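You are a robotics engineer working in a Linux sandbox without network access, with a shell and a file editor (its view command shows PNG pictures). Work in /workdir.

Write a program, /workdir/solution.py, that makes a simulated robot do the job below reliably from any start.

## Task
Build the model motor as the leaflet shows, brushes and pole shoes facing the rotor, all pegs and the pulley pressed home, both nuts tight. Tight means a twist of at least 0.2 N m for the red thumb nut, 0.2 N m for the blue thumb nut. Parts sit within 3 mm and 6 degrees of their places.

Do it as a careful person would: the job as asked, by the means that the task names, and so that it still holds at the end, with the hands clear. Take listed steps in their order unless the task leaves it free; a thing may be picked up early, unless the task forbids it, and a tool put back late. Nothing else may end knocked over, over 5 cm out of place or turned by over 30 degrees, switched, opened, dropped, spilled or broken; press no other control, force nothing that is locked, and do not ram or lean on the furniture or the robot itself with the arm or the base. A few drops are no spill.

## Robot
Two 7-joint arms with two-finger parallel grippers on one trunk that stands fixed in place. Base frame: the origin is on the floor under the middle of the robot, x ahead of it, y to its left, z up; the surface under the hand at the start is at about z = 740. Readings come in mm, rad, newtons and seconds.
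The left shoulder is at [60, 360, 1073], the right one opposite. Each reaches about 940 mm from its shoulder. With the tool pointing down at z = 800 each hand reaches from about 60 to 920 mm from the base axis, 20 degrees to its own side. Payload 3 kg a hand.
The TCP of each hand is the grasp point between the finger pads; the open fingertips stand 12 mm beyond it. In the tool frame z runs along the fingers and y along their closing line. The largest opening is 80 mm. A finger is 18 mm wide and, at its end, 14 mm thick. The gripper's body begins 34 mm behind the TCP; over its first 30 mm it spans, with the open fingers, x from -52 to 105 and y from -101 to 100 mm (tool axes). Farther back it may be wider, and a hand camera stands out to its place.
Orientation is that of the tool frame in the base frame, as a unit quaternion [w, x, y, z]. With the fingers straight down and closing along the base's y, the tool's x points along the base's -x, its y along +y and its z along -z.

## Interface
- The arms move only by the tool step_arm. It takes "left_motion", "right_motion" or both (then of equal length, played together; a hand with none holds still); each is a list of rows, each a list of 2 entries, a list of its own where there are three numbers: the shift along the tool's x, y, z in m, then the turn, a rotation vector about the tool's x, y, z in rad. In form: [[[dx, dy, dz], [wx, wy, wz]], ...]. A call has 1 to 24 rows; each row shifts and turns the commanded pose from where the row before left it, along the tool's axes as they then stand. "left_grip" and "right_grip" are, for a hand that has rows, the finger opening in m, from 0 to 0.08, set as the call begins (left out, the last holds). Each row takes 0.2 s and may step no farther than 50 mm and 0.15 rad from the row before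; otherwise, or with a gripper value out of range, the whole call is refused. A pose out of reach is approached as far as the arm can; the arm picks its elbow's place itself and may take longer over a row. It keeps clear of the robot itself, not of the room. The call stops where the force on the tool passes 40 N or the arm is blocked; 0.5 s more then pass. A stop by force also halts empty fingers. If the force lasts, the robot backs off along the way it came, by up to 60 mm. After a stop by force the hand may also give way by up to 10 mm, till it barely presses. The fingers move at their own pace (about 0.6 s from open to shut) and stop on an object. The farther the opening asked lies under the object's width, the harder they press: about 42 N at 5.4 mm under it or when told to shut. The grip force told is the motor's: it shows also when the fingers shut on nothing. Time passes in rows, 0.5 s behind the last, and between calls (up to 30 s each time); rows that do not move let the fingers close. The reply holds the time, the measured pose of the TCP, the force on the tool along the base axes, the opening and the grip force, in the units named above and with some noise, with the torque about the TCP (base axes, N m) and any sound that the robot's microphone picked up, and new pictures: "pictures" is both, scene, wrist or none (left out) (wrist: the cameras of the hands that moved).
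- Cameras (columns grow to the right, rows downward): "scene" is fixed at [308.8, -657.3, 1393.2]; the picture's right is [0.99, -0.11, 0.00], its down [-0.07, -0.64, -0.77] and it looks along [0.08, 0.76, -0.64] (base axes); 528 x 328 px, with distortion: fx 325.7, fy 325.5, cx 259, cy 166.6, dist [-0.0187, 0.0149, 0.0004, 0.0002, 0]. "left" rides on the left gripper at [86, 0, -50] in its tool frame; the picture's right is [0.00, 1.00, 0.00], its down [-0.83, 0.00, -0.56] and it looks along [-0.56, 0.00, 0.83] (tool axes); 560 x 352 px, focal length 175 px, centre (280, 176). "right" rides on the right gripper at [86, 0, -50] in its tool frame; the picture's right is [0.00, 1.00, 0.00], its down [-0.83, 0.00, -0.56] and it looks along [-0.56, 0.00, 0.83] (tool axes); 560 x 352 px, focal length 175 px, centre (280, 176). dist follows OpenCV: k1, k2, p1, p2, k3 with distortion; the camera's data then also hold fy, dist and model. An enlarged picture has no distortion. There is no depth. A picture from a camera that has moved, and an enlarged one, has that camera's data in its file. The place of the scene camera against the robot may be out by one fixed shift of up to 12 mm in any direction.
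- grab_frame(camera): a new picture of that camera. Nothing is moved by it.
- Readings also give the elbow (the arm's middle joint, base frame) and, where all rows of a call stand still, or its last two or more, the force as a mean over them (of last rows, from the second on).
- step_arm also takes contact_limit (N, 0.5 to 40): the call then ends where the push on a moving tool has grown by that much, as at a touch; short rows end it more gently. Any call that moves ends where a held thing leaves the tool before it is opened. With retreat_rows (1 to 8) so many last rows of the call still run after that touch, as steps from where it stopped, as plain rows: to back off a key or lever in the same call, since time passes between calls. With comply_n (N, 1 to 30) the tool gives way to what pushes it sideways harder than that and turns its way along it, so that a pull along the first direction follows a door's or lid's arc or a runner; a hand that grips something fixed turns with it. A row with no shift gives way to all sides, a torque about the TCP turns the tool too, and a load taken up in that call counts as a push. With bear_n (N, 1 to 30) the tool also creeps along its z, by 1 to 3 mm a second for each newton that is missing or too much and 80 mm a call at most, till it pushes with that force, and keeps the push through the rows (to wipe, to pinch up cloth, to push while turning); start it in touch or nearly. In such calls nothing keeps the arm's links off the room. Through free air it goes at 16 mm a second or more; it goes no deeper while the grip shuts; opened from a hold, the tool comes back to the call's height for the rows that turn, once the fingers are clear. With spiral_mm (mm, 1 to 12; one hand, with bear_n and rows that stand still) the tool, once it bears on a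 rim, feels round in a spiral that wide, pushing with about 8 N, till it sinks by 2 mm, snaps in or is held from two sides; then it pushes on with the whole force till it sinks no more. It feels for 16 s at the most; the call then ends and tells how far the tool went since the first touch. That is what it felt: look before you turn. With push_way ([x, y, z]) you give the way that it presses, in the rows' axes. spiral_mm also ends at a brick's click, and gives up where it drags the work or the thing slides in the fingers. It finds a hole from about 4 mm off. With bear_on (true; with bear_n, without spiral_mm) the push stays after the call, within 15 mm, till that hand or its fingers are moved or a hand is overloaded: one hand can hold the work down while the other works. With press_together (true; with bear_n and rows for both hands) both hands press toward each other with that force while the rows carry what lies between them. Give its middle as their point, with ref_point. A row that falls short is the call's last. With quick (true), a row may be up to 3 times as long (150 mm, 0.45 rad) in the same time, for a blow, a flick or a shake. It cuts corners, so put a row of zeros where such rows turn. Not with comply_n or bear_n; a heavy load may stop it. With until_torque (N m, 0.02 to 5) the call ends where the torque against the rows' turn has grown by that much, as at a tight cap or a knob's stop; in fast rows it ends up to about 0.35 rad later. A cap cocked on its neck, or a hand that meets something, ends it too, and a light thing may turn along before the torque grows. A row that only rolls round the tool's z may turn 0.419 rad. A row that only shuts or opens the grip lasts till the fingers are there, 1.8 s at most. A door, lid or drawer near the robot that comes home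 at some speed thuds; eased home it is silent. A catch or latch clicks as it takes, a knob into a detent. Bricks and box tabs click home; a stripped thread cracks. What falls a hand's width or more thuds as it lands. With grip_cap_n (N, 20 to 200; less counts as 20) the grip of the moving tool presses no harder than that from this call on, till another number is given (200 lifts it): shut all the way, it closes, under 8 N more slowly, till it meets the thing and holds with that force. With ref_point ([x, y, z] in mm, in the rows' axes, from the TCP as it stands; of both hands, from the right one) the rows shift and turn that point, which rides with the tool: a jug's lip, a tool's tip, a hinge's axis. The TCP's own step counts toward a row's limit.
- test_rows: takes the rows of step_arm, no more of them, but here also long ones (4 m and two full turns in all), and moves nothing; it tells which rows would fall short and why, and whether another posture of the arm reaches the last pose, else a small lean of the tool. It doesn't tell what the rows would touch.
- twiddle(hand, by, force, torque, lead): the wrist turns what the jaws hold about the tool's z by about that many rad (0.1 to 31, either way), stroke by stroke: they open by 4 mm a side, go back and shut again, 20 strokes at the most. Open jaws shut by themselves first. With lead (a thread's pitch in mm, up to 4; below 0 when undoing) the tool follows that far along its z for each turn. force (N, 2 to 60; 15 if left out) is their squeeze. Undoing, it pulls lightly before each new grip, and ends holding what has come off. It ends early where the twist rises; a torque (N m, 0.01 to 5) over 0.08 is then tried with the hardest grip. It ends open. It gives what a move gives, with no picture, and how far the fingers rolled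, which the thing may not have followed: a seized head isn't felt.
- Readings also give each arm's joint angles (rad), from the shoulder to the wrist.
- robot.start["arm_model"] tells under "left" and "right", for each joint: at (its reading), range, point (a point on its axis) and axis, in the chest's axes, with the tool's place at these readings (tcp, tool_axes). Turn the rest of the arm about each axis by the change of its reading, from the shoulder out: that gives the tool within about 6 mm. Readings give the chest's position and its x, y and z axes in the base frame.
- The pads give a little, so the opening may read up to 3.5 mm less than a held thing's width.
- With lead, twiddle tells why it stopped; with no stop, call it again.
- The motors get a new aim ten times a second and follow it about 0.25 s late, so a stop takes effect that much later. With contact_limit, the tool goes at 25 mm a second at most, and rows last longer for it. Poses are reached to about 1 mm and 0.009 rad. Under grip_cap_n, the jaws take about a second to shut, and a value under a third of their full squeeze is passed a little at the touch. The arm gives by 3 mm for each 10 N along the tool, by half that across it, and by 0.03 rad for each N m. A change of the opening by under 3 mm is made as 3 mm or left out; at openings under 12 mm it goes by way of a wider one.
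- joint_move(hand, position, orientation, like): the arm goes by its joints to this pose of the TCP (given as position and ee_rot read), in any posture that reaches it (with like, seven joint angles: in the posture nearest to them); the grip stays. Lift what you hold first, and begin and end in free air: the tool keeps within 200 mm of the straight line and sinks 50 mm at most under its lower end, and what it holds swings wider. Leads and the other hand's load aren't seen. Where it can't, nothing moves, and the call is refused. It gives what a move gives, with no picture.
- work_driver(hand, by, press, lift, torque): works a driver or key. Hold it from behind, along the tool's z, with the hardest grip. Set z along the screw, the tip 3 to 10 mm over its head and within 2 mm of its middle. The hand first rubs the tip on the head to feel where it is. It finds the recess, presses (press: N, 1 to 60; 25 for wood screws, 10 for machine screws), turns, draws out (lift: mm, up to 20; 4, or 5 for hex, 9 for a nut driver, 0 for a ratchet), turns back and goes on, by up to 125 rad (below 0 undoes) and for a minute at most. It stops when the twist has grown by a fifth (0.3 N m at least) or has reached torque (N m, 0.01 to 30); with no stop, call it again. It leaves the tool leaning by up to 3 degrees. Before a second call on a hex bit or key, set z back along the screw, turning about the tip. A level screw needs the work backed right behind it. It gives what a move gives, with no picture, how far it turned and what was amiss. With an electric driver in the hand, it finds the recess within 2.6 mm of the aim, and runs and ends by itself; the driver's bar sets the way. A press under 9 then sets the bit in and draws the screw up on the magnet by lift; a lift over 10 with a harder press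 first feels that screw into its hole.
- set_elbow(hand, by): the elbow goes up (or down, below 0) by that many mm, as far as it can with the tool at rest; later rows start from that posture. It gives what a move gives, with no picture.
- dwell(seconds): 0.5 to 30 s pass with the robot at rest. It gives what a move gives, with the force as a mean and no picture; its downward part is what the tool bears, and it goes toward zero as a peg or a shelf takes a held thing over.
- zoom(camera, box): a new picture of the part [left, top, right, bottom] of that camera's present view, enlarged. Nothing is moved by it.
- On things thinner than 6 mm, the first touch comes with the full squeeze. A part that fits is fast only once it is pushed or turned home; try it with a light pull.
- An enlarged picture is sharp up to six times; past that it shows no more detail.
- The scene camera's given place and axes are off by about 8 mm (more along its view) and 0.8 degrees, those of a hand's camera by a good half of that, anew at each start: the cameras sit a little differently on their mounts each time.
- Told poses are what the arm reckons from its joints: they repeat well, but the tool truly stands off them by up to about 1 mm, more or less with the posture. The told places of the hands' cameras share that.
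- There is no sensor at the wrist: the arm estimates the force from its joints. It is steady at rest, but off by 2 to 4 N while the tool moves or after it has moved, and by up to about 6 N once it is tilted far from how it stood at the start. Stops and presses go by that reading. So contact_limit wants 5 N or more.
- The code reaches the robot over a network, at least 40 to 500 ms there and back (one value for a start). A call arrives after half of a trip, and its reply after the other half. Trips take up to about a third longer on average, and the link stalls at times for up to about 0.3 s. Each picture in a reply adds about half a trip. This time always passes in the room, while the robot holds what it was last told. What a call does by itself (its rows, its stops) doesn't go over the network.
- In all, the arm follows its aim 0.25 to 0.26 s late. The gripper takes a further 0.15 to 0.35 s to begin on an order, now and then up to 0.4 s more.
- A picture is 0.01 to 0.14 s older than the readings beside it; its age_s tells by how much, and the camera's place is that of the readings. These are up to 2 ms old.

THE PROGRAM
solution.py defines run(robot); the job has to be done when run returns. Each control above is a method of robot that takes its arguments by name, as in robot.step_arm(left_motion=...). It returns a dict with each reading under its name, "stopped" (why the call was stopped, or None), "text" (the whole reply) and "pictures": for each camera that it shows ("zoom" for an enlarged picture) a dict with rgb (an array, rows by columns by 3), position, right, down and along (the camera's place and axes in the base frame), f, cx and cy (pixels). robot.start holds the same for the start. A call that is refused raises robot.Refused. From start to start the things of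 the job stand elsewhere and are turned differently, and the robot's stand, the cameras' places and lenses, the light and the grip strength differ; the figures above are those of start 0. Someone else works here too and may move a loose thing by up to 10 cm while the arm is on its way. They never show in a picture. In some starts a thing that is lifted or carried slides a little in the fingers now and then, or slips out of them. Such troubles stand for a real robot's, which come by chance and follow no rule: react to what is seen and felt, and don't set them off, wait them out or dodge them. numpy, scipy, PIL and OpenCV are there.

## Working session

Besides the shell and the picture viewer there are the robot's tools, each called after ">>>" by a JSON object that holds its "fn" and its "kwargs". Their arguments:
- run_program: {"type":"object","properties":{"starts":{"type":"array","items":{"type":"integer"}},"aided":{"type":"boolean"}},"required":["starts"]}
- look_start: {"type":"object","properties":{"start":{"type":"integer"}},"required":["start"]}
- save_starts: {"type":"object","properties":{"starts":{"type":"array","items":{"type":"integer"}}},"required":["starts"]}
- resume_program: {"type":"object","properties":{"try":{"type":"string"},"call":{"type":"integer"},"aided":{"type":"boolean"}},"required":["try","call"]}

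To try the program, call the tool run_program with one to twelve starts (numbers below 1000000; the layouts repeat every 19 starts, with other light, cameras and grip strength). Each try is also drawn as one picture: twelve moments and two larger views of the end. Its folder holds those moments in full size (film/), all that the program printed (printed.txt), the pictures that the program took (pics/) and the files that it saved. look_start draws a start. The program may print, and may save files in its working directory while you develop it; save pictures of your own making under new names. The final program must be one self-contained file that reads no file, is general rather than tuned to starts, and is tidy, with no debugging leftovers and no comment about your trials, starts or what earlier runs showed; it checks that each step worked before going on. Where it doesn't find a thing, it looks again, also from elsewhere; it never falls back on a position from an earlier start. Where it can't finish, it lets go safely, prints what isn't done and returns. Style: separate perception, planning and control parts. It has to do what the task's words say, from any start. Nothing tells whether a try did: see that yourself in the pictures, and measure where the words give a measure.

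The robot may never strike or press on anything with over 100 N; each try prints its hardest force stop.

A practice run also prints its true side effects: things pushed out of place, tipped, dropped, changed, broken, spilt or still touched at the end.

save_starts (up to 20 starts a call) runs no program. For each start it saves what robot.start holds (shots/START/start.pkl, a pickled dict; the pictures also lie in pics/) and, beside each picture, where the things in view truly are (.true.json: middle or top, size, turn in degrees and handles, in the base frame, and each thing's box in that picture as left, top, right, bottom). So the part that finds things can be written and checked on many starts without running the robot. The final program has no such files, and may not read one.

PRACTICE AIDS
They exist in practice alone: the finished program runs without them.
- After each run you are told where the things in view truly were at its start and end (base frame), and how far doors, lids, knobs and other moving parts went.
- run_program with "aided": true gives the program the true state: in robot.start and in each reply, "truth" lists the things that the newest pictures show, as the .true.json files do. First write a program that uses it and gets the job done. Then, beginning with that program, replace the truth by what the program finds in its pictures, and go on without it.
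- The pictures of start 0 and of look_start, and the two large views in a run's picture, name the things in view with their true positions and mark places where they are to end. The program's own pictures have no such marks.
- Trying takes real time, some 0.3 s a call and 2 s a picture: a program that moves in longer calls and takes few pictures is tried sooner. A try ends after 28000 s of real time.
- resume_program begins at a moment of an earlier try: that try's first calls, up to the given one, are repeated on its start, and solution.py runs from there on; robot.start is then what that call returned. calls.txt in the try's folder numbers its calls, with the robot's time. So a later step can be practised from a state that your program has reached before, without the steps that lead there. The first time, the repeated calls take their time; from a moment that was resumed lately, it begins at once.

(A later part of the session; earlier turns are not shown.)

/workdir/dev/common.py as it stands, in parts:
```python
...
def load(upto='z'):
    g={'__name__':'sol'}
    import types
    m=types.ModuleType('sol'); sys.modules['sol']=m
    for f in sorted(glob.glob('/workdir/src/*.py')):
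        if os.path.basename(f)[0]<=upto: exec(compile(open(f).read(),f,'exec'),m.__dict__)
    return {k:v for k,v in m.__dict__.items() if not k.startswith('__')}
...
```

```bash
cd /workdir; cat src/c_vision.py src/d_search.py src/g_arm.py
```

```text
# ======================================================================================
# Perception: pictures, and fitting shapes to them
# ======================================================================================

NOMINAL_MOUNT = frame_from((86, 0, -50), (-0.827, 0, -0.5623), (-0.5623, 0, 0.827))


def sample(image, pixels):
    """Bilinear look-up of an image at an array of (column, row)."""
    grid = pixels.astype(np.float32).reshape(len(pixels), -1, 2)
    values = cv2.remap(image, grid, None, cv2.INTER_LINEAR, borderMode=cv2.BORDER_REPLICATE)
    return values.reshape(pixels.shape[:-1] + image.shape[2:])


class View:
    """One undistorted picture of a hand camera, with what may stand in its way."""

    def __init__(self, picture, tool, mount, hiders=()):
        self.rgb = picture["rgb"]
        self.focal = picture["f"]
        self.centre = np.array([picture["cx"], picture["cy"]]) - 0.5
        self.size = np.array(self.rgb.shape[1::-1])
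        self.tool = tool
        self.camera = tool @ mount
        self.hiders = list(hiders)
        self.smooth = cv2.GaussianBlur(self.rgb.astype(np.float32), (0, 0), 1.0)
        self.slopes = [cv2.Sobel(self.smooth, -1, *order, scale=1 / 8) for order in ((1, 0), (0, 1))]
        self.grain = max(float(np.median(np.linalg.norm(self.slopes[0], axis=2))), 0.35)

    def pixels(self, in_camera):
        return in_camera[..., :2] / np.maximum(in_camera[..., 2:], 1.0) * self.focal + self.centre

    def project(self, points):
        return self.pixels(carry(inverse(self.camera), points))

    def rays(self, pixels):
        flat = (np.asarray(pixels, float) - self.centre) / self.focal
        return np.concatenate([flat, np.ones_like(flat[..., :1])], axis=-1) @ self.camera[:3, :3].T

    def on_level(self, pixels, height):
        rays, eye = self.rays(pixels), self.camera[:3, 3]
        return eye + rays * (height - eye[2]) / np.minimum(rays[..., 2:], -1e-3)

    def contains(self, pixels, margin=2):
        return np.all((pixels >= margin) & (pixels <= self.size - 1 - margin), axis=-1)

    def shows(self, points, others=()):
        """Which points are in the picture and not behind a known thing."""
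        free = self.contains(self.project(points))
        eye = self.camera[:3, 3]
        for shape, frame in [*self.hiders, *others]:
            towards, to_middle = unit(points - eye), carry(frame, shape.middle) - eye
            near = free & (np.linalg.norm(np.cross(towards, to_middle), axis=1) < shape.radius)
            if near.any():
                back = inverse(frame)
                free[near] = ~shape.blocks(carry(back, points[near]), carry(back, eye))
        return free

    def strength(self, contrast):
        """0 to 1: how surely a colour slope is an edge and not grain or shading."""
        return contrast ** 2 / (contrast ** 2 + (1.5 + 3 * self.grain) ** 2)


@dataclass
class Matches:
    """Points of a shape's edges, and the lines in a picture on which they were found."""
    points: np.ndarray
    normals: np.ndarray
    targets: np.ndarray
    strengths: np.ndarray
    weights: np.ndarray
    scales: np.ndarray
    groups: np.ndarray

    def misfit(self, view, in_camera):
        """Distance of each point from its line, in mm at the thing."""
        return (np.sum(view.pixels(carry(in_camera, self.points)) * self.normals, axis=1) - self.targets) * self.scales


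def match_edges(shape, view, in_camera, reach, others=()):
    """Looks across each visible edge, up to reach mm to either side, for the likeliest slope."""
    index = shape.edges_seen_from(inverse(in_camera)[:3, 3])
    index = index[view.shows(carry(view.camera @ in_camera, shape.edge_points[index]), others)]
    if len(index) < 5:
        return None
    points = shape.edge_points[index]
    seen = carry(in_camera, points)
    pixels, scales = view.pixels(seen), seen[:, 2] / view.focal
    along = view.pixels(carry(in_camera, points + 0.1 * shape.edge_tangents[index])) - pixels
    weights = shape.edge_weights[index] * np.minimum(np.linalg.norm(along, axis=1) * scales / 0.1, 1.0)
    along = unit(along)
    normals = along[:, ::-1] * (1, -1)
    span = max(reach / np.median(scales), 2.0)
    offsets = np.arange(-np.ceil(span) - 1, np.ceil(span) + 2)
    grid = pixels[:, None] + offsets[:, None] * normals[:, None]
    gx, gy = (sum(sample(slope, grid + k * along[:, None]) for k in (-1.5, 0, 1.5)) / 3 for slope in view.slopes)
    across = np.linalg.norm(gx * normals[:, :1, None] + gy * normals[:, 1:, None], axis=2)
    askew = np.linalg.norm(gx * along[:, :1, None] + gy * along[:, 1:, None], axis=2)
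    before, middle, after = across[:, :-2], across[:, 1:-1], across[:, 2:]
    strengths = view.strength(np.maximum(across - askew, 0)[:, 1:-1]) * ((middle >= before) & (middle > after))
    best = np.argmax(strengths * middle ** 0.3 * np.exp(-(offsets[1:-1] / span) ** 2), axis=1)
    rows = np.arange(len(best))
    a, b, c = before[rows, best], middle[rows, best], after[rows, best]
    found = offsets[1:-1][best] + np.clip((a - c) / np.minimum(2 * (a - 2 * b + c), -1e-6), -0.5, 0.5)
    return Matches(points, normals, np.sum(pixels * normals, axis=1) + found, strengths[rows, best], weights, scales,
                   shape.edge_groups[index])


def align(shape, views, in_camera, spread, reaches, others=()):
    """Finds the parameters for which in_camera(parameters, view) lays the shape on its edges.

    The parameters start at zero and are held to about +- spread; reaches narrows the search round by round.
    """
    spread = np.asarray(spread, float)
    values = np.zeros(len(spread))
    nudges = np.diag(spread * 1e-3)
    for reach in reaches:
        found = [(view, match_edges(shape, view, in_camera(values, view), reach, others)) for view in views]
        found = [(view, matches) for view, matches in found if matches is not None]
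        if not found:
            break
        trust = np.concatenate([matches.strengths * matches.weights for _, matches in found])
        noise = np.concatenate([np.maximum(0.35 * reach, 0.7 * matches.scales) for _, matches in found])

        def misfits(parameters):
            return np.concatenate([matches.misfit(view, in_camera(parameters, view)) for view, matches in found])

        errors = misfits(values)
        jacobian = np.column_stack([(misfits(values + nudge) - errors) * 1e3 for nudge in nudges])
        step = np.zeros(len(spread))
        for _ in range(4):
            weights = trust / (1 + ((errors + jacobian @ step) / noise) ** 2) ** 2 / (2 * noise) ** 2
            normal = jacobian.T @ (weights[:, None] * jacobian) + np.eye(len(spread))
            step = -np.linalg.solve(normal, jacobian.T @ (weights * errors) + values / spread)
        values = values + step * spread
    return values


def strict_mean(values, weights, groups):
    """A mean in which a small group that fails counts for more than its size."""
    sizes = np.bincount(groups, weights)
    means = np.bincount(groups, weights * values) / np.maximum(sizes, 1e-9)
    return np.exp(np.sqrt(sizes) @ np.log(means + 0.1) / max(np.sqrt(sizes).sum(), 1e-9)) - 0.1


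def edge_support(shape, views, frame, others=(), tolerance=0.7):
    """How well the pictures bear out the visible edges (0 to 1), and their length in samples."""
    borne, weights, groups = [np.zeros(1)], [np.full(1, 1e-3)], [np.zeros(1, int)]
    for view in views:
        in_camera = inverse(view.camera) @ frame
        matches = match_edges(shape, view, in_camera, 1.2 * tolerance, others)
        if matches is not None:
            close = np.exp(-(matches.misfit(view, in_camera) / np.maximum(tolerance, 1.5 * matches.scales)) ** 2)
            borne.append(matches.strengths * close)
            weights.append(matches.weights)
            groups.append(2 * matches.groups + (np.abs(matches.normals[:, 0]) > 0.707))
    weights = np.concatenate(weights)
    return strict_mean(np.concatenate(borne), weights, np.concatenate(groups)), weights.sum()


def about_middle(shape, frame, six):
    """The pose moved by a shift and a turn about the shape's middle, both along the outer axes."""
    middle = carry(frame, shape.middle)
    return pose(middle + six[:3], rotation_of(six[3:])) @ pose(-middle) @ frame


def fit_pose(shape, views, frame, spread, reaches=(3, 3, 2, 1.2, 0.8, 0.6), others=()):
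    """Refines a pose in the base frame; spread holds three lengths and three angles in degrees."""
    def in_camera(six, view):
        return inverse(view.camera) @ about_middle(shape, frame, six)

    spread = np.r_[spread[:3], np.radians(spread[3:])]
    return about_middle(shape, frame, align(shape, views, in_camera, spread, reaches, others))


# ======================================================================================
# Perception: finding things in wide views of the table
# ======================================================================================

# Red against green, yellow against blue and log brightness against the white table: (means, spreads).
TONES = {
    "red": ((0.35, 0.19, -0.7), (0.10, 0.08, 0.7)), "orange": ((0.26, 0.30, -0.55), (0.07, 0.07, 0.6)),
    "yellow": ((0.06, 0.29, -0.25), (0.05, 0.08, 0.6)), "green": ((-0.23, 0.03, -0.7), (0.09, 0.07, 0.7)),
    "blue": ((-0.08, -0.26, -0.6), (0.06, 0.07, 0.7)), "black": ((0.0, -0.015, -1.35), (0.04, 0.045, 0.5)),
    "white": ((0.0, -0.01, 0.05), (0.035, 0.04, 0.4)), "metal": ((-0.01, -0.02, -0.3), (0.035, 0.045, 0.6)),
    "grey": ((-0.01, -0.02, -0.25), (0.03, 0.035, 0.4)), "iron": ((0.02, 0.0, -0.65), (0.07, 0.07, 0.6)),
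    "brass": ((0.08, 0.27, -0.5), (0.08, 0.11, 0.8)), "copper": ((0.22, 0.24, -0.8), (0.11, 0.10, 0.8)),
    "wood": ((0.07, 0.125, -0.38), (0.035, 0.04, 0.5)),
}
COLOURS = list(TONES)
SLANTS = 8
SURE = 0.55


def sphere(count):
    """Directions spread evenly over the sphere."""
    z = 1 - (2 * np.arange(count) + 1) / count
    angles = np.arange(count) * np.pi * (3 - np.sqrt(5))
    return np.column_stack([np.sqrt(1 - z * z) * np.cos(angles), np.sqrt(1 - z * z) * np.sin(angles), z])


SIGHT_LINES = sphere(240)


def white_of(rgb):
    """The colour of the white table top in a picture that shows plenty of it."""
    pixels = rgb.reshape(-1, 3).astype(float)
    darkest = pixels.min(axis=1)
    low, high = np.percentile(darkest, [85, 97])
    return pixels[(darkest >= low) & (darkest <= high)].mean(axis=0)


class Panorama(View):
    """A wide view with half-sized maps of how well each pixel suits a colour or an edge's slant."""

    def __init__(self, picture, white, tool, mount, hiders=()):
        super().__init__(picture, tool, mount, hiders)
        red, green, blue = (self.smooth[::2, ::2] / white).astype(np.float32).transpose(2, 0, 1)
        total = red + green + blue + 0.1
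        tones = np.stack([(red - green) / total, ((red + green) / 2 - blue) / total, np.log(total / 3)], axis=-1)
        self.likeness = np.array([np.exp(-0.5 * np.sum(((tones - np.float32(mean)) / np.float32(spread)) ** 2, axis=-1))
                                  for mean, spread in TONES.values()])
        gx, gy = self.slopes
        xx, yy, xy = np.sum(gx * gx, axis=2), np.sum(gy * gy, axis=2), np.sum(gx * gy, axis=2)
        strength, slant = self.strength(np.sqrt(xx + yy) / 1.5), np.arctan2(2 * xy, xx - yy)
        self.edges = np.array([cv2.dilate(strength * np.exp(2.5 * (np.cos(slant - 2 * np.pi * k / SLANTS) - 1)),
                                          np.ones((2, 2)))[::2, ::2] for k in range(SLANTS)])
        self.widened = {}

    def half_pixels(self, length):
        """About how many pixels of the maps a length on the table spans."""
        return length * self.focal / 2 / (self.camera[2, 3] - TABLE)

    def near_edges(self, slack):
        """The edge maps, widened by slack mm, and weakened where edges run all ways."""
        slack = max(round(self.half_pixels(slack)), 1)
        if slack not in self.widened:
            kernel = cv2.getStructuringElement(cv2.MORPH_ELLIPSE, (2 * slack - 1, 2 * slack - 1))
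            maps = np.array([cv2.GaussianBlur(cv2.dilate(edges, kernel), (0, 0), 0.8 * slack) for edges in self.edges])
            self.widened[slack] = maps - 0.5 * maps.mean(axis=0)
        return self.widened[slack]

    def promise(self, shape):
        """High where the shape's colours and edges of several slants come together."""
        reach = self.half_pixels(min(shape.radius, 60))
        promise = cv2.GaussianBlur(self.likeness[COLOURS.index(shape.colours[0])], (0, 0), reach / 5)
        for colour in {"brass", "copper"}.intersection(shape.colours):
            patches = cv2.blur(self.likeness[COLOURS.index(colour)], (3, 3))
            promise *= 0.1 + np.minimum(cv2.dilate(patches, np.ones((int(2 * reach),) * 2)), 0.6)
        slants = np.array([cv2.blur(edges, (int(2.2 * reach),) * 2) for edges in self.edges]).clip(0)
        return promise * np.minimum(np.sqrt(np.max(slants[:SLANTS // 2] * slants[SLANTS // 2:], axis=0)), 0.025)

    def look_up(self, maps, layers, in_camera):
        scale = self.focal / 2 / np.maximum(in_camera[..., 2], 1)
        column, row = (np.clip(in_camera[..., k] * scale + (self.centre[k] / 2 + 0.5), 0, maps.shape[2 - k] - 1)
                       .astype(np.int32) for k in (0, 1))
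        return maps[layers, row, column].mean(axis=-1)


@functools.lru_cache(maxsize=None)
def looks_of(shape, sight_line):
    """Edge and surface samples (about the middle) that show from one of the sight lines, and how telling they are."""
    eye = shape.middle + 400 * SIGHT_LINES[sight_line]
    edges, skin = shape.edges_seen_from(eye), shape.skin_seen_from(eye)
    edges = edges if len(edges) else np.arange(len(shape.edge_points))
    lengths = np.cumsum(shape.edge_weights[edges] * np.linalg.norm(
        np.cross(shape.edge_tangents[edges], SIGHT_LINES[sight_line]), axis=1))
    edges = edges[np.searchsorted(lengths, (np.arange(72) + 0.5) / 72 * lengths[-1])]
    telling = (len(skin) / len(shape.skin_points)) ** 0.3
    skin = skin[np.linspace(0, len(skin) - 1, 32).astype(int)]
    return (shape.edge_points[edges] - shape.middle, shape.edge_tangents[edges], shape.skin_points[skin] - shape.middle,
            np.array([COLOURS.index(colour) for colour in shape.skin_colours[skin]]), telling)


class Templates:
    """A shape in many attitudes, as a panorama would show it near one point."""

    def __init__(self, shape, view, rotations, near):
        self.view = view
        self.eye, self.axes = view.camera[:3, 3], view.camera[:3, :3]
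        sight_lines = np.argmax((unit(self.eye - near) @ rotations) @ SIGHT_LINES.T, axis=1)
        *samples, self.colours, self.telling = map(np.array, zip(*(looks_of(shape, k) for k in sight_lines)))
        self.edges, tangents, self.skin = (np.float32(rows @ rotations.transpose(0, 2, 1) @ self.axes) for rows in samples)
        seen = self.edges + (near - self.eye) @ self.axes
        along = view.pixels(seen + tangents) - view.pixels(seen)
        self.slants = np.rint(np.arctan2(along[..., 0], -along[..., 1]) / np.pi * SLANTS).astype(int) % SLANTS

    def scores(self, attitudes, middles, slack, stride=1):
        """How well edges and colours agree, for pairs of an attitude's index and a place of the middle."""
        view, middles = self.view, np.float32((middles - self.eye) @ self.axes)[:, None]
        some = attitudes, slice(None, None, stride)
        edges = view.look_up(view.near_edges(slack), self.slants[some], middles + self.edges[some])
        colours = view.look_up(view.likeness, self.colours[some], middles + self.skin[some])
        return edges * (0.2 + colours) * self.telling[attitudes]


def attitudes_of(thing, rests, step):
    """Rotations for all headings of the rests, without look-alikes, and the middle's height for each."""
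    twins = np.array(thing.twins)[:, :3, :3]
    rotations, heights = np.empty((0, 3, 3)), []
    for up, lift in rests:
        upright = frame_from((0, 0, 0), Y if abs(up @ Y) < 0.9 else X, up)[:3, :3].T
        height = TABLE + lift - np.min((thing.shape.corners - thing.shape.middle) @ up)
        for degrees in np.arange(0, 360, step):
            rotation = turn("z", degrees)[:3, :3] @ upright
            traces = rotations.reshape(-1, 9) @ (rotation @ twins).reshape(-1, 9).T
            if np.all(traces < 1 + 2 * np.cos(np.radians(0.8 * step))):
                rotations = np.vstack([rotations, rotation[None]])
                heights.append(height)
    return rotations, np.array(heights)


def scan(shape, view, spots, rotations, heights, slack):
    """Tries the shape in every attitude on the sight lines to some neighbouring spots; gives (score, pose) pairs."""
    eye = view.camera[:3, 3]
    middles = eye + (spots - eye) * ((heights[:, None] - eye[2]) / (spots[:, 2] - eye[2]))[..., None]
    templates = Templates(shape, view, rotations, middles.mean(axis=(0, 1)))
    attitude, spot = np.indices(middles.shape[:2]).reshape(2, -1)
    for stride, keep in ((5, len(spot) // 25 + 100), (1, 30)):
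        scores = templates.scores(attitude, middles[attitude, spot], slack, stride)
        best = np.argsort(-scores)[:keep]
        attitude, spot, scores = attitude[best], spot[best], scores[best]
    return [(score, pose(middles[a, s], rotations[a]) @ pose(-shape.middle)) for score, a, s in zip(scores, attitude, spot)]


def likely_spots(shape, views, area, others, step, count):
    """Free spots of the area where the shape might lie, each with the view that looks most steeply on it."""
    xs, ys = (np.arange(low, high, step) for low, high in area)
    spots = np.stack([*np.meshgrid(xs, ys), np.full((len(ys), len(xs)), TABLE + 10)], axis=-1).reshape(-1, 3)
    steepness, promise = np.zeros((2, len(views), len(spots)))
    for k, view in enumerate(views):
        pixels = view.project(spots)
        whole = view.contains(pixels, 2 * view.half_pixels(min(shape.radius, 60)))
        steepness[k] = unit(view.camera[:3, 3] - spots)[:, 2] * (0.5 * view.contains(pixels) + whole)
        inside = np.flatnonzero(steepness[k] > 0)
        if len(inside):
            promise[k, inside] = view.promise(shape)[tuple((pixels[inside, ::-1] / 2).astype(int).T)]
    chosen = steepness.argmax(axis=0)
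    promise = promise[chosen, np.arange(len(spots))]
    order = np.argsort(-promise)
    order = order[promise[order] > 0.02 * promise.max()]
    for other, frame in others:
        near = np.linalg.norm(spots[order] - carry(frame, other.middle), axis=1) < other.radius + 10
        near[near] = other.depth(carry(inverse(frame), spots[order[near]] - (0, 0, 3))) < -1
        order = order[~near]
    return spots[order[:count]], chosen[order[:count]]


def same_pose(thing, a, b, distance, degrees):
    return (np.linalg.norm(carry(a, thing.shape.middle) - carry(b, thing.shape.middle)) < distance
            and any(gap(a @ twin, b)[1] < degrees for twin in thing.twins))


def guesses(thing, views, area, others, any_way_up):
    """The best distinct coarse poses of a thing, each with the view that gave it."""
    shape = thing.shape
    slack = np.clip(shape.radius / 22, 1.5, 5) + any_way_up
    step = np.clip(np.degrees(3 * slack / shape.radius), 16 if any_way_up else 4, 20)
    rests = [(up, 0) for up in sphere(int(40000 / step ** 2))] if any_way_up else thing.rests
    rotations, heights = attitudes_of(thing, rests, step)
    taken = [body for body in others if not (any_way_up and body[0].colours[0] in ("wood", "grey"))]
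    spots, chosen = likely_spots(shape, views, area, taken, 1.0 + 1.3 * slack, 1500000 // len(rotations))
    cells = np.column_stack([chosen, spots[:, :2] // 70])
    found = []
    for cell in np.unique(cells, axis=0):
        view, here = views[int(cell[0])], spots[np.all(cells == cell, axis=1)]
        found += [(score, frame, view) for score, frame in scan(shape, view, here, rotations, heights, slack)]
    found.sort(key=lambda entry: -entry[0])
    kept = []
    for score, frame, view in found:
        if len(kept) < (10 if any_way_up else 6) and score > 0.55 * found[0][0] and not any(
                same_pose(thing, frame, other, 6 * slack, 30) for other, _ in kept):
            kept.append((frame, view))
    return kept


def climb(shape, views, frame, steps, count=200):
    """Improves a coarse pose by trying ever smaller random changes; the rows of steps span them."""
    random = np.random.default_rng(0)
    for size in 0.7 ** np.arange(7):
        changes = size * random.normal(size=(count, len(steps))) @ steps
        middle = carry(frame, shape.middle)
        rotations = Rotation.from_rotvec(changes[:, 3:]).as_matrix() @ frame[:3, :3]
        scores = sum(Templates(shape, view, rotations, middle).scores(np.arange(count), middle + changes[:, :3], 3 * size)
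                     for view in views)
        frame = about_middle(shape, frame, changes[np.argsort(-scores)[:count // 25]].mean(axis=0))
    return frame


def colour_support(shape, views, frame, others):
    """How well the shape's visible surface has its colours (0 to 1)."""
    values, groups = [np.zeros(1)], [np.array([COLOURS.index(shape.colours[0])])]
    for view in views:
        index = shape.skin_seen_from(carry(inverse(frame), view.camera[:3, 3]))[::2]
        points = carry(frame, shape.skin_points[index])
        shown = view.shows(points, others)
        columns, rows = (view.project(points[shown]) / 2 + 0.5).astype(int).T
        groups.append(np.array([COLOURS.index(colour) for colour in shape.skin_colours[index[shown]]], int))
        values.append(view.likeness[groups[-1], rows, columns])
    values = np.concatenate(values)
    return strict_mean(values, np.ones(len(values)), np.concatenate(groups))


def overlap(shape, frame, others):
    """How deep the shape reaches into the table or into other things."""
    points = carry(frame, shape.cloud[::4])
    deepest = TABLE - points[:, 2].min()
    for other, place in others:
        if np.linalg.norm(carry(place, other.middle) - carry(frame, shape.middle)) < other.radius + shape.radius:
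            deepest = max(deepest, -other.depth(carry(inverse(place), points)).min())
    return deepest


def sharpen(thing, frame, view, views, others):
    """Fits a coarse pose to all views, both as it lies and free to tilt and rise; gives (belief, pose)."""
    shape, middle = thing.shape, carry(frame, thing.shape.middle)
    views = [v for v in views if v is view or (v.contains(v.project(middle), 20)
                                               and unit(v.camera[:3, 3] - middle)[2] > 0.65)]
    steps = np.diag([3, 3, 1, 0.2, 0.2, min(6 / shape.radius, 0.15)])
    lying = climb(shape, views, frame, steps[[0, 1, 5]], 100)
    poses = [(0.04, fit_pose(shape, views, lying, (2, 2, 0.1, 0.1, 0.1, 2), (3, 2, 1.2), others))]
    if isinstance(thing, Part):
        ray = unit(view.camera[:3, 3] - middle)
        free = climb(shape, views, pose(7 * ray) @ frame, np.vstack([steps, [*(9 * ray), 0, 0, 0]]))
        poses.append((0.0, fit_pose(shape, views, free, (2, 2, 3, 5, 5, 3), (3, 2, 1.5, 1.2), others)))

    def belief(place):
        support, length = edge_support(shape, views, place, others, 1.2)
        sound = np.clip(2 - overlap(shape, place, others) / 4, 0, 1) * min(length / (1.5 * min(shape.radius, 50)), 1)
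        return support * min(colour_support(shape, views, place, others) / 0.5, 1) * sound

    return max(((bonus + belief(place), place) for bonus, place in poses), key=lambda pair: pair[0])


def find(thing, views, area, others):
    """The likeliest pose of a thing within an area ((x from, to), (y from, to)), as (belief, pose)."""
    best = (0.0, None)
    for any_way_up in (False, True) if isinstance(thing, Part) else (False,):
        for frame, view in guesses(thing, views, area, others, any_way_up):
            best = max(best, sharpen(thing, frame, view, views, others), key=lambda pair: pair[0])
        if best[0] > SURE:
            break
    return best


# ======================================================================================
# Control: one arm, its gripper and its camera
# ======================================================================================

STILL = [[0.0, 0.0, 0.0], [0.0, 0.0, 0.0]]


class Trouble(Exception):
    """Something did not go as planned; the step in hand is to be tried afresh."""


class Arm:
    """Moves one arm and keeps its latest readings."""

    def __init__(self, robot, side):
        self.robot, self.side = robot, side
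        chest = pose(robot.start["chest position"], np.array(robot.start["chest axes"]).T)
        self.kinematics = Kinematics(robot.start["arm_model"][side], chest)
        self.picture_size = np.array(robot.start["pictures"][side]["rgb"].shape[1::-1], float)
        self.focal = robot.start["pictures"][side]["f"]
        self.mount = NOMINAL_MOUNT
        self.other = None
        self.settled = False
        self.read(robot.start)
        self.aim = self.tool

    def read(self, reply):
        w, x, y, z = reply[f"{self.side}_ee_rot"]
        self.tool = pose(reply[f"{self.side}_position"], Rotation.from_quat([x, y, z, w]).as_matrix())
        self.joints = np.array(reply[f"{self.side}_joint angles"])
        self.force = np.array(reply[f"{self.side}_contact_force"])
        self.moment = np.array(reply[f"{self.side}_moment"])
        self.width = reply[f"{self.side}_gripper_width"]

    def call(self, control, **arguments):
        reply = getattr(self.robot, control)(**arguments)
        for arm in (self, self.other):
            arm.read(reply)
        self.settled = control == "dwell"
        return reply

    def rest(self, seconds=0.5):
        return self.call("dwell", seconds=seconds)

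    def play(self, rows, opening=None, **options):
        """Plays rows in as many calls as they need, up to the first stop."""
        if opening is not None:
            options[f"{self.side}_grip"] = float(np.clip(opening, 0, 80)) / 1000
        for first in range(0, len(rows), 24):
            reply = self.call("step_arm", **{f"{self.side}_motion": rows[first:first + 24]}, **options)
            if reply["stopped"]:
                break
        return reply

    def glide(self, *targets, stride=40.0, opening=None, **options):
        """Straight moves through the targets, stride mm a row. Returns the reply."""
        rows, here = [], self.aim
        for target in targets:
            distance, angle = gap(here, target)
            count = int(max(distance / stride, np.radians(angle) / 0.13)) + 1
            path = [between(here, target, k / count) for k in range(count + 1)]
            for a, b in zip(path, path[1:]):
                step = inverse(a) @ b
                rows.append([(step[:3, 3] / 1000).tolist(), vector_of(step[:3, :3]).tolist()])
            here = target
        reply = self.play(rows, opening, **options)
        self.aim = self.tool if reply["stopped"] or gap(self.tool, here)[0] > 6 else here
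        return reply

    def swing(self, target, joints):
        """A move by the joints, through free air."""
        x, y, z, w = Rotation.from_matrix(target[:3, :3]).as_quat()
        reply = self.call("joint_move", hand=self.side, position=target[:3, 3].tolist(),
                          orientation=[w, x, y, z], like=[float(q) for q in joints])
        self.aim = self.tool if reply["stopped"] else target
        return reply

    def set_opening(self, opening, **options):
        return self.play([STILL], opening, **options)

    def picture(self, box_):
        """An enlarged picture of a part of the camera's view, as a View."""
        if not self.settled:
            self.rest()
        picture = self.robot.zoom(camera=self.side, box=[float(v) for v in box_])["pictures"]["zoom"]
        axes = Rotation.from_matrix(np.column_stack([picture["right"], picture["down"], picture["along"]]))
        tool = pose(self.tool[:3, 3], axes.as_matrix() @ NOMINAL_MOUNT[:3, :3].T)
        hiders = [(hand_shape(round(self.width), False), tool), (hand_shape(round(self.other.width)), self.other.tool)]
        return View(picture, tool, self.mount, hiders)

    def picture_of(self, points, margin=6.0):
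        """The closest picture that takes in the points with margin mm around them."""
        seen = carry(inverse(self.tool @ self.mount), points)
        depth = np.maximum(seen[:, 2:], 20.0)
        pixels, slack = seen[:, :2] / depth * self.focal + self.picture_size / 2, margin * self.focal / depth
        low, high = (pixels - slack).min(axis=0), (pixels + slack).max(axis=0)
        size = self.picture_size * np.clip(((high - low) / self.picture_size).max(), 1 / 6, 1)
        corner = np.clip((low + high - size) / 2, 0, self.picture_size - size)
        return self.picture([*corner, *(corner + size)])
```

```bash
cd /workdir; cat dev/pl.py dev/build.py dev/common.py dev/xlib.py dev/x2.py dev/det.py dev/sv.py dev/x1.py
```

```text
from sv import *
S=load('f');globals().update(S)
def world(s):
    st=pickle.load(open(f'/workdir/shots/{s}/start.pkl','rb'))
    chest=pose(st['chest position'],np.array(st['chest axes']).T)
    K={h:Kinematics(st['arm_model'][h],chest) for h in('left','right')}
    sc=Scene(); W=pickle.load(open(f'/workdir/tmp/world{s}.pkl','rb')); hs=iter(sc.holders); P={p.name:p for p in sc.parts}
    for n,F in W:
        if n=='base': sc.base.frame=F
        elif n=='leaflet': sc.fixtures.append(Thing(n,leaflet_shape(),[],[],F))
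        elif 'holder' in n and n not in P: next(hs).frame=F
        elif n in P: P[n].frame=F
    sc.fixtures+=[Thing('rest',rotor_rest_shape(),[],[],P['rotor'].frame),Thing('rest',pulley_rest_shape(),[],[],P['pulley'].frame)]
    return sc,Planner(sc,K)
def desc(st): return f"{st.side[0]} w{st.grasp.width} tcp{np.round(st.grasp.tool[:3,3],0)} tilt{tilt_of(st.tool):.0f} str{st.cost:.1f}"
if __name__=='__main__':
  for s in sys.argv[1:]:
    sc,pl=world(int(s)); print('start',s)
    for p in sc.parts:
        t=time.time(); n=len(grasps_of(p)); t1=time.time()-t
        st=pl.picking(p); o=f'{p.name} {t1:.0f}+{time.time()-t-t1:.0f}s '
        if st is None: o+=f'NO PICK {len(pl.pick_options(p))} {len(pl.place_options(p))}'
        else:
            o+=desc(st); last=pl.placing(p,st.side,st.grasp)
            if last is None:
                h=pl.handover(p,st.side,st.grasp); o+=f' | z{h[0].tool[2,3]:.0f} t{tilt_of(h[0].tool):.0f} s{h[0].cost:.1f} t{tilt_of(h[1].tool):.0f} s{h[1].cost:.1f}'; last=pl.placing(p,h[1].side,h[1].grasp)
            o+=' | '+desc(last)
        print(o); p.mounted=True; p.frame=sc.seat_of(p)
import sys,glob,os
"""build.py [upto-letter] [extra files]: concatenates src into solution.py"""
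upto=sys.argv[1] if len(sys.argv)>1 else 'z'
s=''.join(open(f).read() for f in sorted(glob.glob('/workdir/src/*.py')) if os.path.basename(f)[0]<=upto)
for f in sys.argv[2:]: s+='\n\n'+open('/workdir/dev/'+f).read()
compile(s,'solution.py','exec')
open('/workdir/solution.py','w').write(s)
print(len(s.splitlines()),'lines')
import sys, pickle, glob, os, json, time
import numpy as np, cv2
from PIL import Image
np.set_printoptions(precision=2,suppress=True,linewidth=200)
def load(upto='z'):
    g={'__name__':'sol'}
    import types
    m=types.ModuleType('sol'); sys.modules['sol']=m
    for f in sorted(glob.glob('/workdir/src/*.py')):
        if os.path.basename(f)[0]<=upto: exec(compile(open(f).read(),f,'exec'),m.__dict__)
    return {k:v for k,v in m.__dict__.items() if not k.startswith('__')}
def tile(ims,nc,out):
    w=max(i.shape[1] for i in ims);h=max(i.shape[0] for i in ims)
    M=np.zeros((h*((len(ims)+nc-1)//nc),w*nc,3),np.uint8)
    for i,im in enumerate(ims): M[(i//nc)*h:(i//nc)*h+im.shape[0],(i%nc)*w:(i%nc)*w+im.shape[1]]=im if im.ndim==3 else im[...,None]
    Image.fromarray(M).save(out)
def overlay(view,items,S,scale=1,col=(255,0,255)):
    im=cv2.resize(view.rgb,None,fx=scale,fy=scale,interpolation=cv2.INTER_CUBIC).copy()
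    for shape,frame in items:
        idx=shape.edges_seen_from(S['carry'](S['inverse'](frame),view.camera[:3,3]))
        P=S['carry'](frame,shape.edge_points[idx]); P=P[view.shows(P)]
        for u,v in (view.project(P)+.5)*scale-.5:
            cv2.circle(im,(int(round(u*16)),int(round(v*16))),int(8*scale),col,-1,cv2.LINE_AA,4)
    return im
import pickle, os, time
from PIL import Image
np.set_printoptions(precision=2,suppress=True,linewidth=200)
LOG=open('log.txt','w',buffering=1)
def log(*a): print(*a,file=LOG)
DOWN=turn('y',180)
def arms_of(robot):
    L,R=Arm(robot,'left'),Arm(robot,'right'); L.other,R.other=R,L
    s=int(os.getcwd().split('start')[-1].split('_')[0])
    M=pickle.load(open('/workdir/tmp/mounts.pkl','rb'))
    L.mount,R.mount=M[s,'left'],M[s,'right']
    return L,R
def go(a,T):
    q=a.kinematics.posture(T); t=time.time()
    r=a.swing(T,q); log('go',a.side,r['clock'],r['stopped'],np.array(gap(a.tool,T)),a.joints-q,round(a.kinematics.strain(q),2)); return r
def note(tag,a,r):
    extra=[l for l in r['text'].split('\n') if not l.startswith(('left','right','chest','clock'))]
    log(tag,a.side,r['clock'],r['stopped'],a.tool[:3,3],'F',a.force,'M',a.moment,'w',a.width,r[a.side+'_grip_force'],extra)
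CNT=[0]
def show(v,items,tag=''):
    im=cv2.resize(v.rgb,None,fx=1.5,fy=1.5,interpolation=cv2.INTER_CUBIC).copy()
    for shape,frame in items:
        idx=shape.edges_seen_from(carry(inverse(frame),v.camera[:3,3]))
        P=carry(frame,shape.edge_points[idx]); P=P[v.shows(P,[i for i in items if i[0] is not shape])]
        for u,w in (v.project(P)+.5)*1.5-.5: cv2.circle(im,(int(round(u*16)),int(round(w*16))),12,(255,0,255),-1,cv2.LINE_AA,4)
    Image.fromarray(im).save(f'v{CNT[0]:03d}_{tag}.png'); CNT[0]+=1
def tru(r,name):
    return [ (t['centre'],t.get('yaw'),t.get('tilt')) for t in r.get('truth',[]) if t['name']==name]
def run(robot):
    L,R=Arm(robot,'left'),Arm(robot,'right'); L.other,R.other=R,L
    out=[]; T={}
    def zoom(a,b):
        p=robot.zoom(camera=a.side,box=[float(v) for v in b])['pictures']['zoom']
        p=dict(p); p['rgb']=cv2.imencode('.png',p['rgb'])[1]; return p
    def keep(r):
        for t in r.get('truth',[]): T[t['name'],tuple(t['centre'])]=t
    keep(robot.start)
    def cam_at(a,c,Rm):
        t=Rm.copy(); t[:3,3]=np.array(c)-Rm[:3,:3]@NOMINAL_MOUNT[:3,3]; return t
    for k,(x,y) in enumerate(((660,480),(430,480))):
        for a,sg in ((L,1),(R,-1)):
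            t=cam_at(a,(x,sg*y+(0 if k<2 else 0),1120),turn('y',21)@DOWN)
            if k>=2: continue
            go(a,t); a.rest()
            r=robot.grab_frame(camera=a.side); keep(r)
            out.append(('survey',a.side,a.tool,dict(r['pictures'][a.side]),[zoom(a,(280+i*560/3,j*352/3,280+(i+1)*560/3,(j+1)*352/3)) for j in (0,1) for i in (-1,0)]))
    for a,sg in ((L,1),(R,-1)):
        for x in (430,660):
            go(a,cam_at(a,(x,sg*160,1120),turn('y',21)@DOWN)); a.rest()
            r=robot.grab_frame(camera=a.side); keep(r)
            out.append(('survey',a.side,a.tool,dict(r['pictures'][a.side]),[zoom(a,(280+i*560/3,j*352/3,280+(i+1)*560/3,(j+1)*352/3)) for j in (0,1) for i in (-1,0)]))
        go(a,shift(420,sg*450,1030)@DOWN)
    b=[t['centre'] for (n,_),t in T.items() if n=='motor base']
    if b:
        c=np.array([*b[0][:2],762.])
        for a,sg in ((L,1),(R,-1)):
            for yaw,tilt,d in [(0,0,330),(0,34,220),(-90*sg,0,180),(0,0,140),(45*sg,0,180)]:
                Rm=turn('z',yaw)@turn('y',tilt)@DOWN
                go(a,cam_at(a,c-d*(Rm@NOMINAL_MOUNT)[:3,2],Rm)); a.rest()
                z=min(6,d/75)
                out.append(('cal',a.side,a.tool,zoom(a,[280-280/z,176-176/z,280+280/z,176+176/z])))
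                keep(robot.grab_frame(camera=a.side))
            go(a,shift(420,sg*450,1030)@DOWN)
    pickle.dump((out,list(T.values()),{k:v for k,v in robot.start.items() if k!='pictures'}),open('survey.pkl','wb'))
    log(len(T),b)
from sv import *
S=load('d');globals().update(S)
from truth import truth
NAMES={'post':'bearing post','cap':'bearing cap','nut':'thumb nut'}
def tname(n):
    if 'coil' in n: return 'field coil'
    w=n.split(); 
    return {'rotor':'motor rotor','pulley':'orange pulley','bridge':'steel bridge','base':'motor base','holder':'motor parts holder'}.get(n) or (w[0]+' '+NAMES[w[1]] if w[1:] and w[1] in NAMES else n)
AREA=((200,860),(-700,700))
def run(s):
    sv,cal,T,st=loadsv(s); t0=time.time()
    vs=[Panorama(stitch(w,t),white_of(w['rgb']),tool,NOMINAL_MOUNT) for side,tool,w,t in sv]; print('views',round(time.time()-t0,1))
    base=Thing('base',base_shape(),[(Z,0)],[np.eye(4)]); t0=time.time()
    b,base.frame=find(base,vs,AREA,[]); print('base',round(b,2),base.middle,heading(base.frame[:3,0]),round(time.time()-t0,1))
    for h in('left','right'):
        views=[View(p,tool,NOMINAL_MOUNT) for hh,tool,p in cal if hh==h]+[v for v,x in zip(vs,sv) if x[0]==h and v.contains(v.project(base.middle),20)]
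        B=base.frame
        def inc(x,v): return inverse(v.tool@NOMINAL_MOUNT@twist(x[:6]))@B@twist(np.r_[x[6:9],0,0,x[9]])
        x=align(base.shape,views,inc,[5,5,8,.01,.01,.01,8,8,1,.02],[12,12,8,8,5,5,3,3,2,1,.8,.6,.6])
        for v,xx in zip(vs,sv):
            if xx[0]==h: v.camera=v.tool@NOMINAL_MOUNT@twist(x[:6])
        Bn=B@twist(np.r_[x[6:9],0,0,x[9]]); print(h,x[:3],Bn[:3,3])
    base.frame=Bn; found=[base]
    P=motor_parts(); P.sort(key=lambda p:-p.shape.radius)
    things=[Thing('leaflet',leaflet_foot_shape(),[(Z,5.2)],[np.eye(4)])]+[Thing('holder',holder_shape(),[(Z,0)],HALF_TURN) for k in (0,1)]+P
    for th in things:
        t0=time.time(); c=base.middle; A=((c[0]+100,c[0]+420),(c[1]-250,c[1]+250)) if th.name=='leaflet' else ((c[0]-260,c[0]+250),(c[1]-490,c[1]+490)); b,F=find(th,vs,A,[f.body for f in found]); 
        if F is None: print(th.name,'none'); continue
        th.frame=F; found.append(th)
        if th.name=='leaflet': th.shape=leaflet_shape(); print(heading(F[:3,0]),[(t['centre'],t['yaw']) for t in T if t['name']=='motor leaflet'])
        tt=[t for t in T+truth(s) if t['name']==tname(th.name)]
        e=min((th.middle-t['centre'] for t in tt),key=np.linalg.norm,default=th.middle)
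        bad=np.linalg.norm(e)>2.5 or b<.6; print(f'{th.name} {b:.2f}',*((np.round(e,1),'up',F[2,:3]) if bad else ()),f'({time.time()-t0:.0f}s)',end='\n' if bad else '; ')
    pickle.dump([v.camera for v in vs],open(f'/workdir/tmp/cams{s}.pkl','wb')); print()
    pickle.dump([(t.name,t.frame) for t in found],open(f'/workdir/tmp/world{s}.pkl','wb'))
    return vs,found
if __name__=='__main__':
    for s in sys.argv[1:]: run(int(s))
from common import *
def campose(p): return np.vstack([np.column_stack([p['right'],p['down'],p['along'],p['position']]),[0,0,0,1]])
def loadsv(s):
    f=sorted(glob.glob(f'/workdir/runs/*_start{s}/survey.pkl'))[-1]
    out,T,st=pickle.load(open(f,'rb'))
    dec=lambda p:{**p,'rgb':cv2.imdecode(p['rgb'],1)}
    sv=[(o[1],o[2],o[3],[dec(p) for p in o[4]]) for o in out if o[0]=='survey']
    cal=[(o[1],o[2],dec(o[3])) for o in out if o[0]=='cal']
    return sv,cal,T,st
def stitch(wide,tiles):
    ims=[]
    for k,t in enumerate(tiles):
        i,j=k%2,k//2; c=wide['rgb'][round(j*352/3):round((j+1)*352/3),round(280+(i-1)*560/3):round(280+i*560/3)]
        ims.append(np.clip(t['rgb']*(c.mean()/t['rgb'].mean()),0,255).astype(np.uint8))
    return {**tiles[0],'rgb':np.vstack([np.hstack(ims[:2]),np.hstack(ims[2:])])}
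def run(robot):
    L,R=arms_of(robot)
    post=post_shape('black'); base=base_shape(); B=shift(500,50,762)@turn('z',-90)
    go(R,shift(450,-300,1000)@DOWN)
    F=shift(372,328,747)@turn('z',195)@turn('y',90)@pose(-post.middle)
    gA=frame_from((-6.5,0,10),(0,1,0),(1,0,0))
    if gA[2,0]>0: gA=gA@turn('z',180)
    T=F@gA
    go(L,T@shift(z=-80))
    v=L.picture_of(carry(F,post.corners)); F=fit_pose(post,[v],F,[3,3,.3,1,1,3]); show(v,[(post,F)],'pre'); log(F,edge_support(post,[v],F))
    T=F@gA
    note('down',L,L.glide(T@shift(z=-15),T,opening=58,stride=25))
    note('shut',L,L.set_opening(0))
    note('up',L,L.glide(T@shift(z=-80)))
    F=L.tool@inverse(gA)
    v=L.picture_of(carry(F,post.corners)); F2=fit_pose(post,[v],F,[2,2,2,3,3,3]); show(v,[(post,F2)],'held'); log(inverse(F)@F2,edge_support(post,[v],F2))
    inh=inverse(L.tool)@F2
    # handover: part z towards right-up
    H=frame_from((450,50,930),(1,0,0),(0,-1,1))
    if (H@gA)[2,2]>0: H=H@turn('z',180)
    go(L,H@inverse(inh))
    gB=frame_from((0,0,37),(0,1,0),(0,0,-1))
    if gB[0,0]<0: gB=gB@turn('z',180)
    F=L.tool@inh
    go(R,F@gB@shift(z=-70))
    v=R.picture_of(carry(F,post.corners)); F2=fit_pose(post,[v],F,[2,2,2,2,2,2]); show(v,[(post,F2)],'hand'); log(inverse(F)@F2,edge_support(post,[v],F2))
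    T=F2@gB
    note('in',R,R.glide(T@shift(z=-15),T,opening=58,stride=20)); log(gap(R.tool,T))
    Image.fromarray(robot.zoom(camera='scene',box=[230,20,400,130])['pictures']['zoom']['rgb']).save('scene1.png')
    r=R.set_opening(0); note('shut',R,r); note('  L',L,r)
    r=L.set_opening(60); note('open',L,r); note('  R',R,r)
    note('back',L,L.glide(L.aim@shift(z=-70)))
    F=R.tool@inverse(gB)
    v=R.picture_of(carry(F,post.corners)); F2=fit_pose(post,[v],F,[2,2,2,3,3,3]); show(v,[(post,F2)],'heldB'); log(inverse(F)@F2,edge_support(post,[v],F2))
    inh=inverse(R.tool)@F2
    go(L,shift(450,400,1000)@DOWN)
    seat=B@shift(-74,0,0)
    c=[(R.kinematics.strain(q),k) for k in (0,180) for q in [R.kinematics.posture(seat@turn('z',k)@inverse(inh))] if q is not None]; log(c)
    seat=seat@turn('z',min(c)[1])
    go(R,shift(z=60)@seat@inverse(inh))
    R.glide(shift(z=22)@seat@inverse(inh))
    F=R.tool@inh
    v=R.picture_of(np.vstack([carry(F,post.corners),carry(seat,post.corners)]),15)
    F2=fit_pose(post,[v],F,[1,1,1,2,2,2]); B2=fit_pose(base,[v],B,[1,1,.5,.1,.1,.5],(1.5,1,.8,.6),[(post,F2)]); show(v,[(post,F2),(base,B2)],'hover'); log(inverse(F)@F2,inverse(B)@B2)
    inh=inverse(v.tool)@F2; seat=B2@inverse(B)@seat
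    for z in (17,15,13,11,9,7,5,3,1,-1,-3,-5,-7):
        r=R.glide(shift(z=z)@seat@inverse(inh)); note(f'z{z}',R,r); log('    part',carry(inverse(seat),(R.tool@inh)[:3,3]))
        if r['stopped']: break
    F=R.tool@inh
    v=R.picture_of(carry(F,post.corners),15); F2=fit_pose(post,[v],F,[1,1,3,2,2,2]); show(v,[(post,F2),(base,B2)],'in'); log(inverse(seat)@F2)
    note('open',R,R.set_opening(60))
    r=R.glide(R.tool@shift(z=-60),pictures='wrist'); note('up',R,r); log(tru(r,'black bearing post'))
    v=R.picture_of(carry(F,post.corners),15); F2=fit_pose(post,[v],F2,[1,1,3,2,2,2]); show(v,[(post,F2),(base,B2)],'done'); log(inverse(seat)@F2)
```

```bash
cd /workdir; ls; ls start0/pics tmp | head -80; ls runs; python3 - <<'E'
import json
d=json.load(open('shots/0/pics/000_scene.true.json')) if __import__('os').path.exists('shots/0/pics/000_scene.true.json') else None
print(str(d)[:1500])
E
```

```text
dev
pics
runs
shots
solution.py
src
start0
tmp
start0/pics:
000_left.json
000_left.png
000_right.json
000_right.png
000_scene.json
000_scene.png

tmp:
a.png
a2.png
b.png
c.png
cams1.pkl
cams13.pkl
cams14.pkl
cams4.pkl
m0.pkl
m_left.png
m_right.png
m_scene.png
mounts.pkl
o1
o2
world0.pkl
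world1.pkl
world13.pkl
world14.pkl
world4.pkl
002_start1
003_start0
004_start0
005_start0
006_start0
007_start0
008_start0
008_start14
008_start6
009_start0
010_start0
011_start1
011_start13
011_start14
011_start16
011_start4
{'time_s': 0.0, 'things': [{'name': 'motor rotor', 'centre': [383.0, 22.0, 770.0], 'size': [40.0, 40.0, 173.0], 'yaw': -179.0, 'tilt': 90, 'foot_top_z': [746.0, 793.0], 'box': [250, 157, 266, 200]}, {'name': 'field coil', 'centre': [411.0, 184.0, 753.0], 'size': [37.0, 37.0, 27.0], 'yaw': -107.0, 'tilt': 0, 'foot_top_z': [740.0, 767.0], 'box': [254, 141, 266, 154]}, {'name': 'field coil', 'centre': [334.0, -107.0, 753.0], 'size': [37.0, 37.0, 27.0], 'yaw': 161.0, 'tilt': 0, 'foot_top_z': [740.0, 767.0], 'box': [236, 208, 251, 226]}, {'name': 'steel bridge', 'centre': [667.0, 113.0, 745.0], 'size': [24.0, 94.0, 10.0], 'yaw': -175.0, 'tilt': 0, 'foot_top_z': [740.0, 750.0], 'box': [334, 148, 353, 168]}, {'name': 'black bearing post', 'centre': [372.0, 328.0, 747.0], 'size': [14.0, 48.0, 55.0], 'yaw': 15.0, 'tilt': 90, 'foot_top_z': [740.0, 754.0], 'box': [236, 120, 253, 133]}, {'name': 'white bearing post', 'centre': [344.0, -222.0, 747.0], 'size': [14.0, 48.0, 55.0], 'yaw': 105.0, 'tilt': 90, 'foot_top_z': [740.0, 754.0], 'box': [239, 245, 266, 270]}, {'name': 'black bearing cap', 'centre': [308.0, 90.0, 747.0], 'size': [14.0, 48.0, 25.0], 'yaw': 36.0, 'tilt': 90, 'foot_top_z': [740.0, 754.0], 'box': [222, 164, 237, 177]}, {'name': 'white bearing cap', 'centre': [416.0, -135.0, 747.0], 'size': [14.0, 48.0, 25.0], 'yaw': -151.0, 'tilt': 90, 'foot_top_z': [740.0, 754.0], 'box': [269, 215, 286, 232]}, {'name': 'orange pulley', 'centre': [450.0, -249.0, 762.0], 'size': [34.0, 34.0
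```

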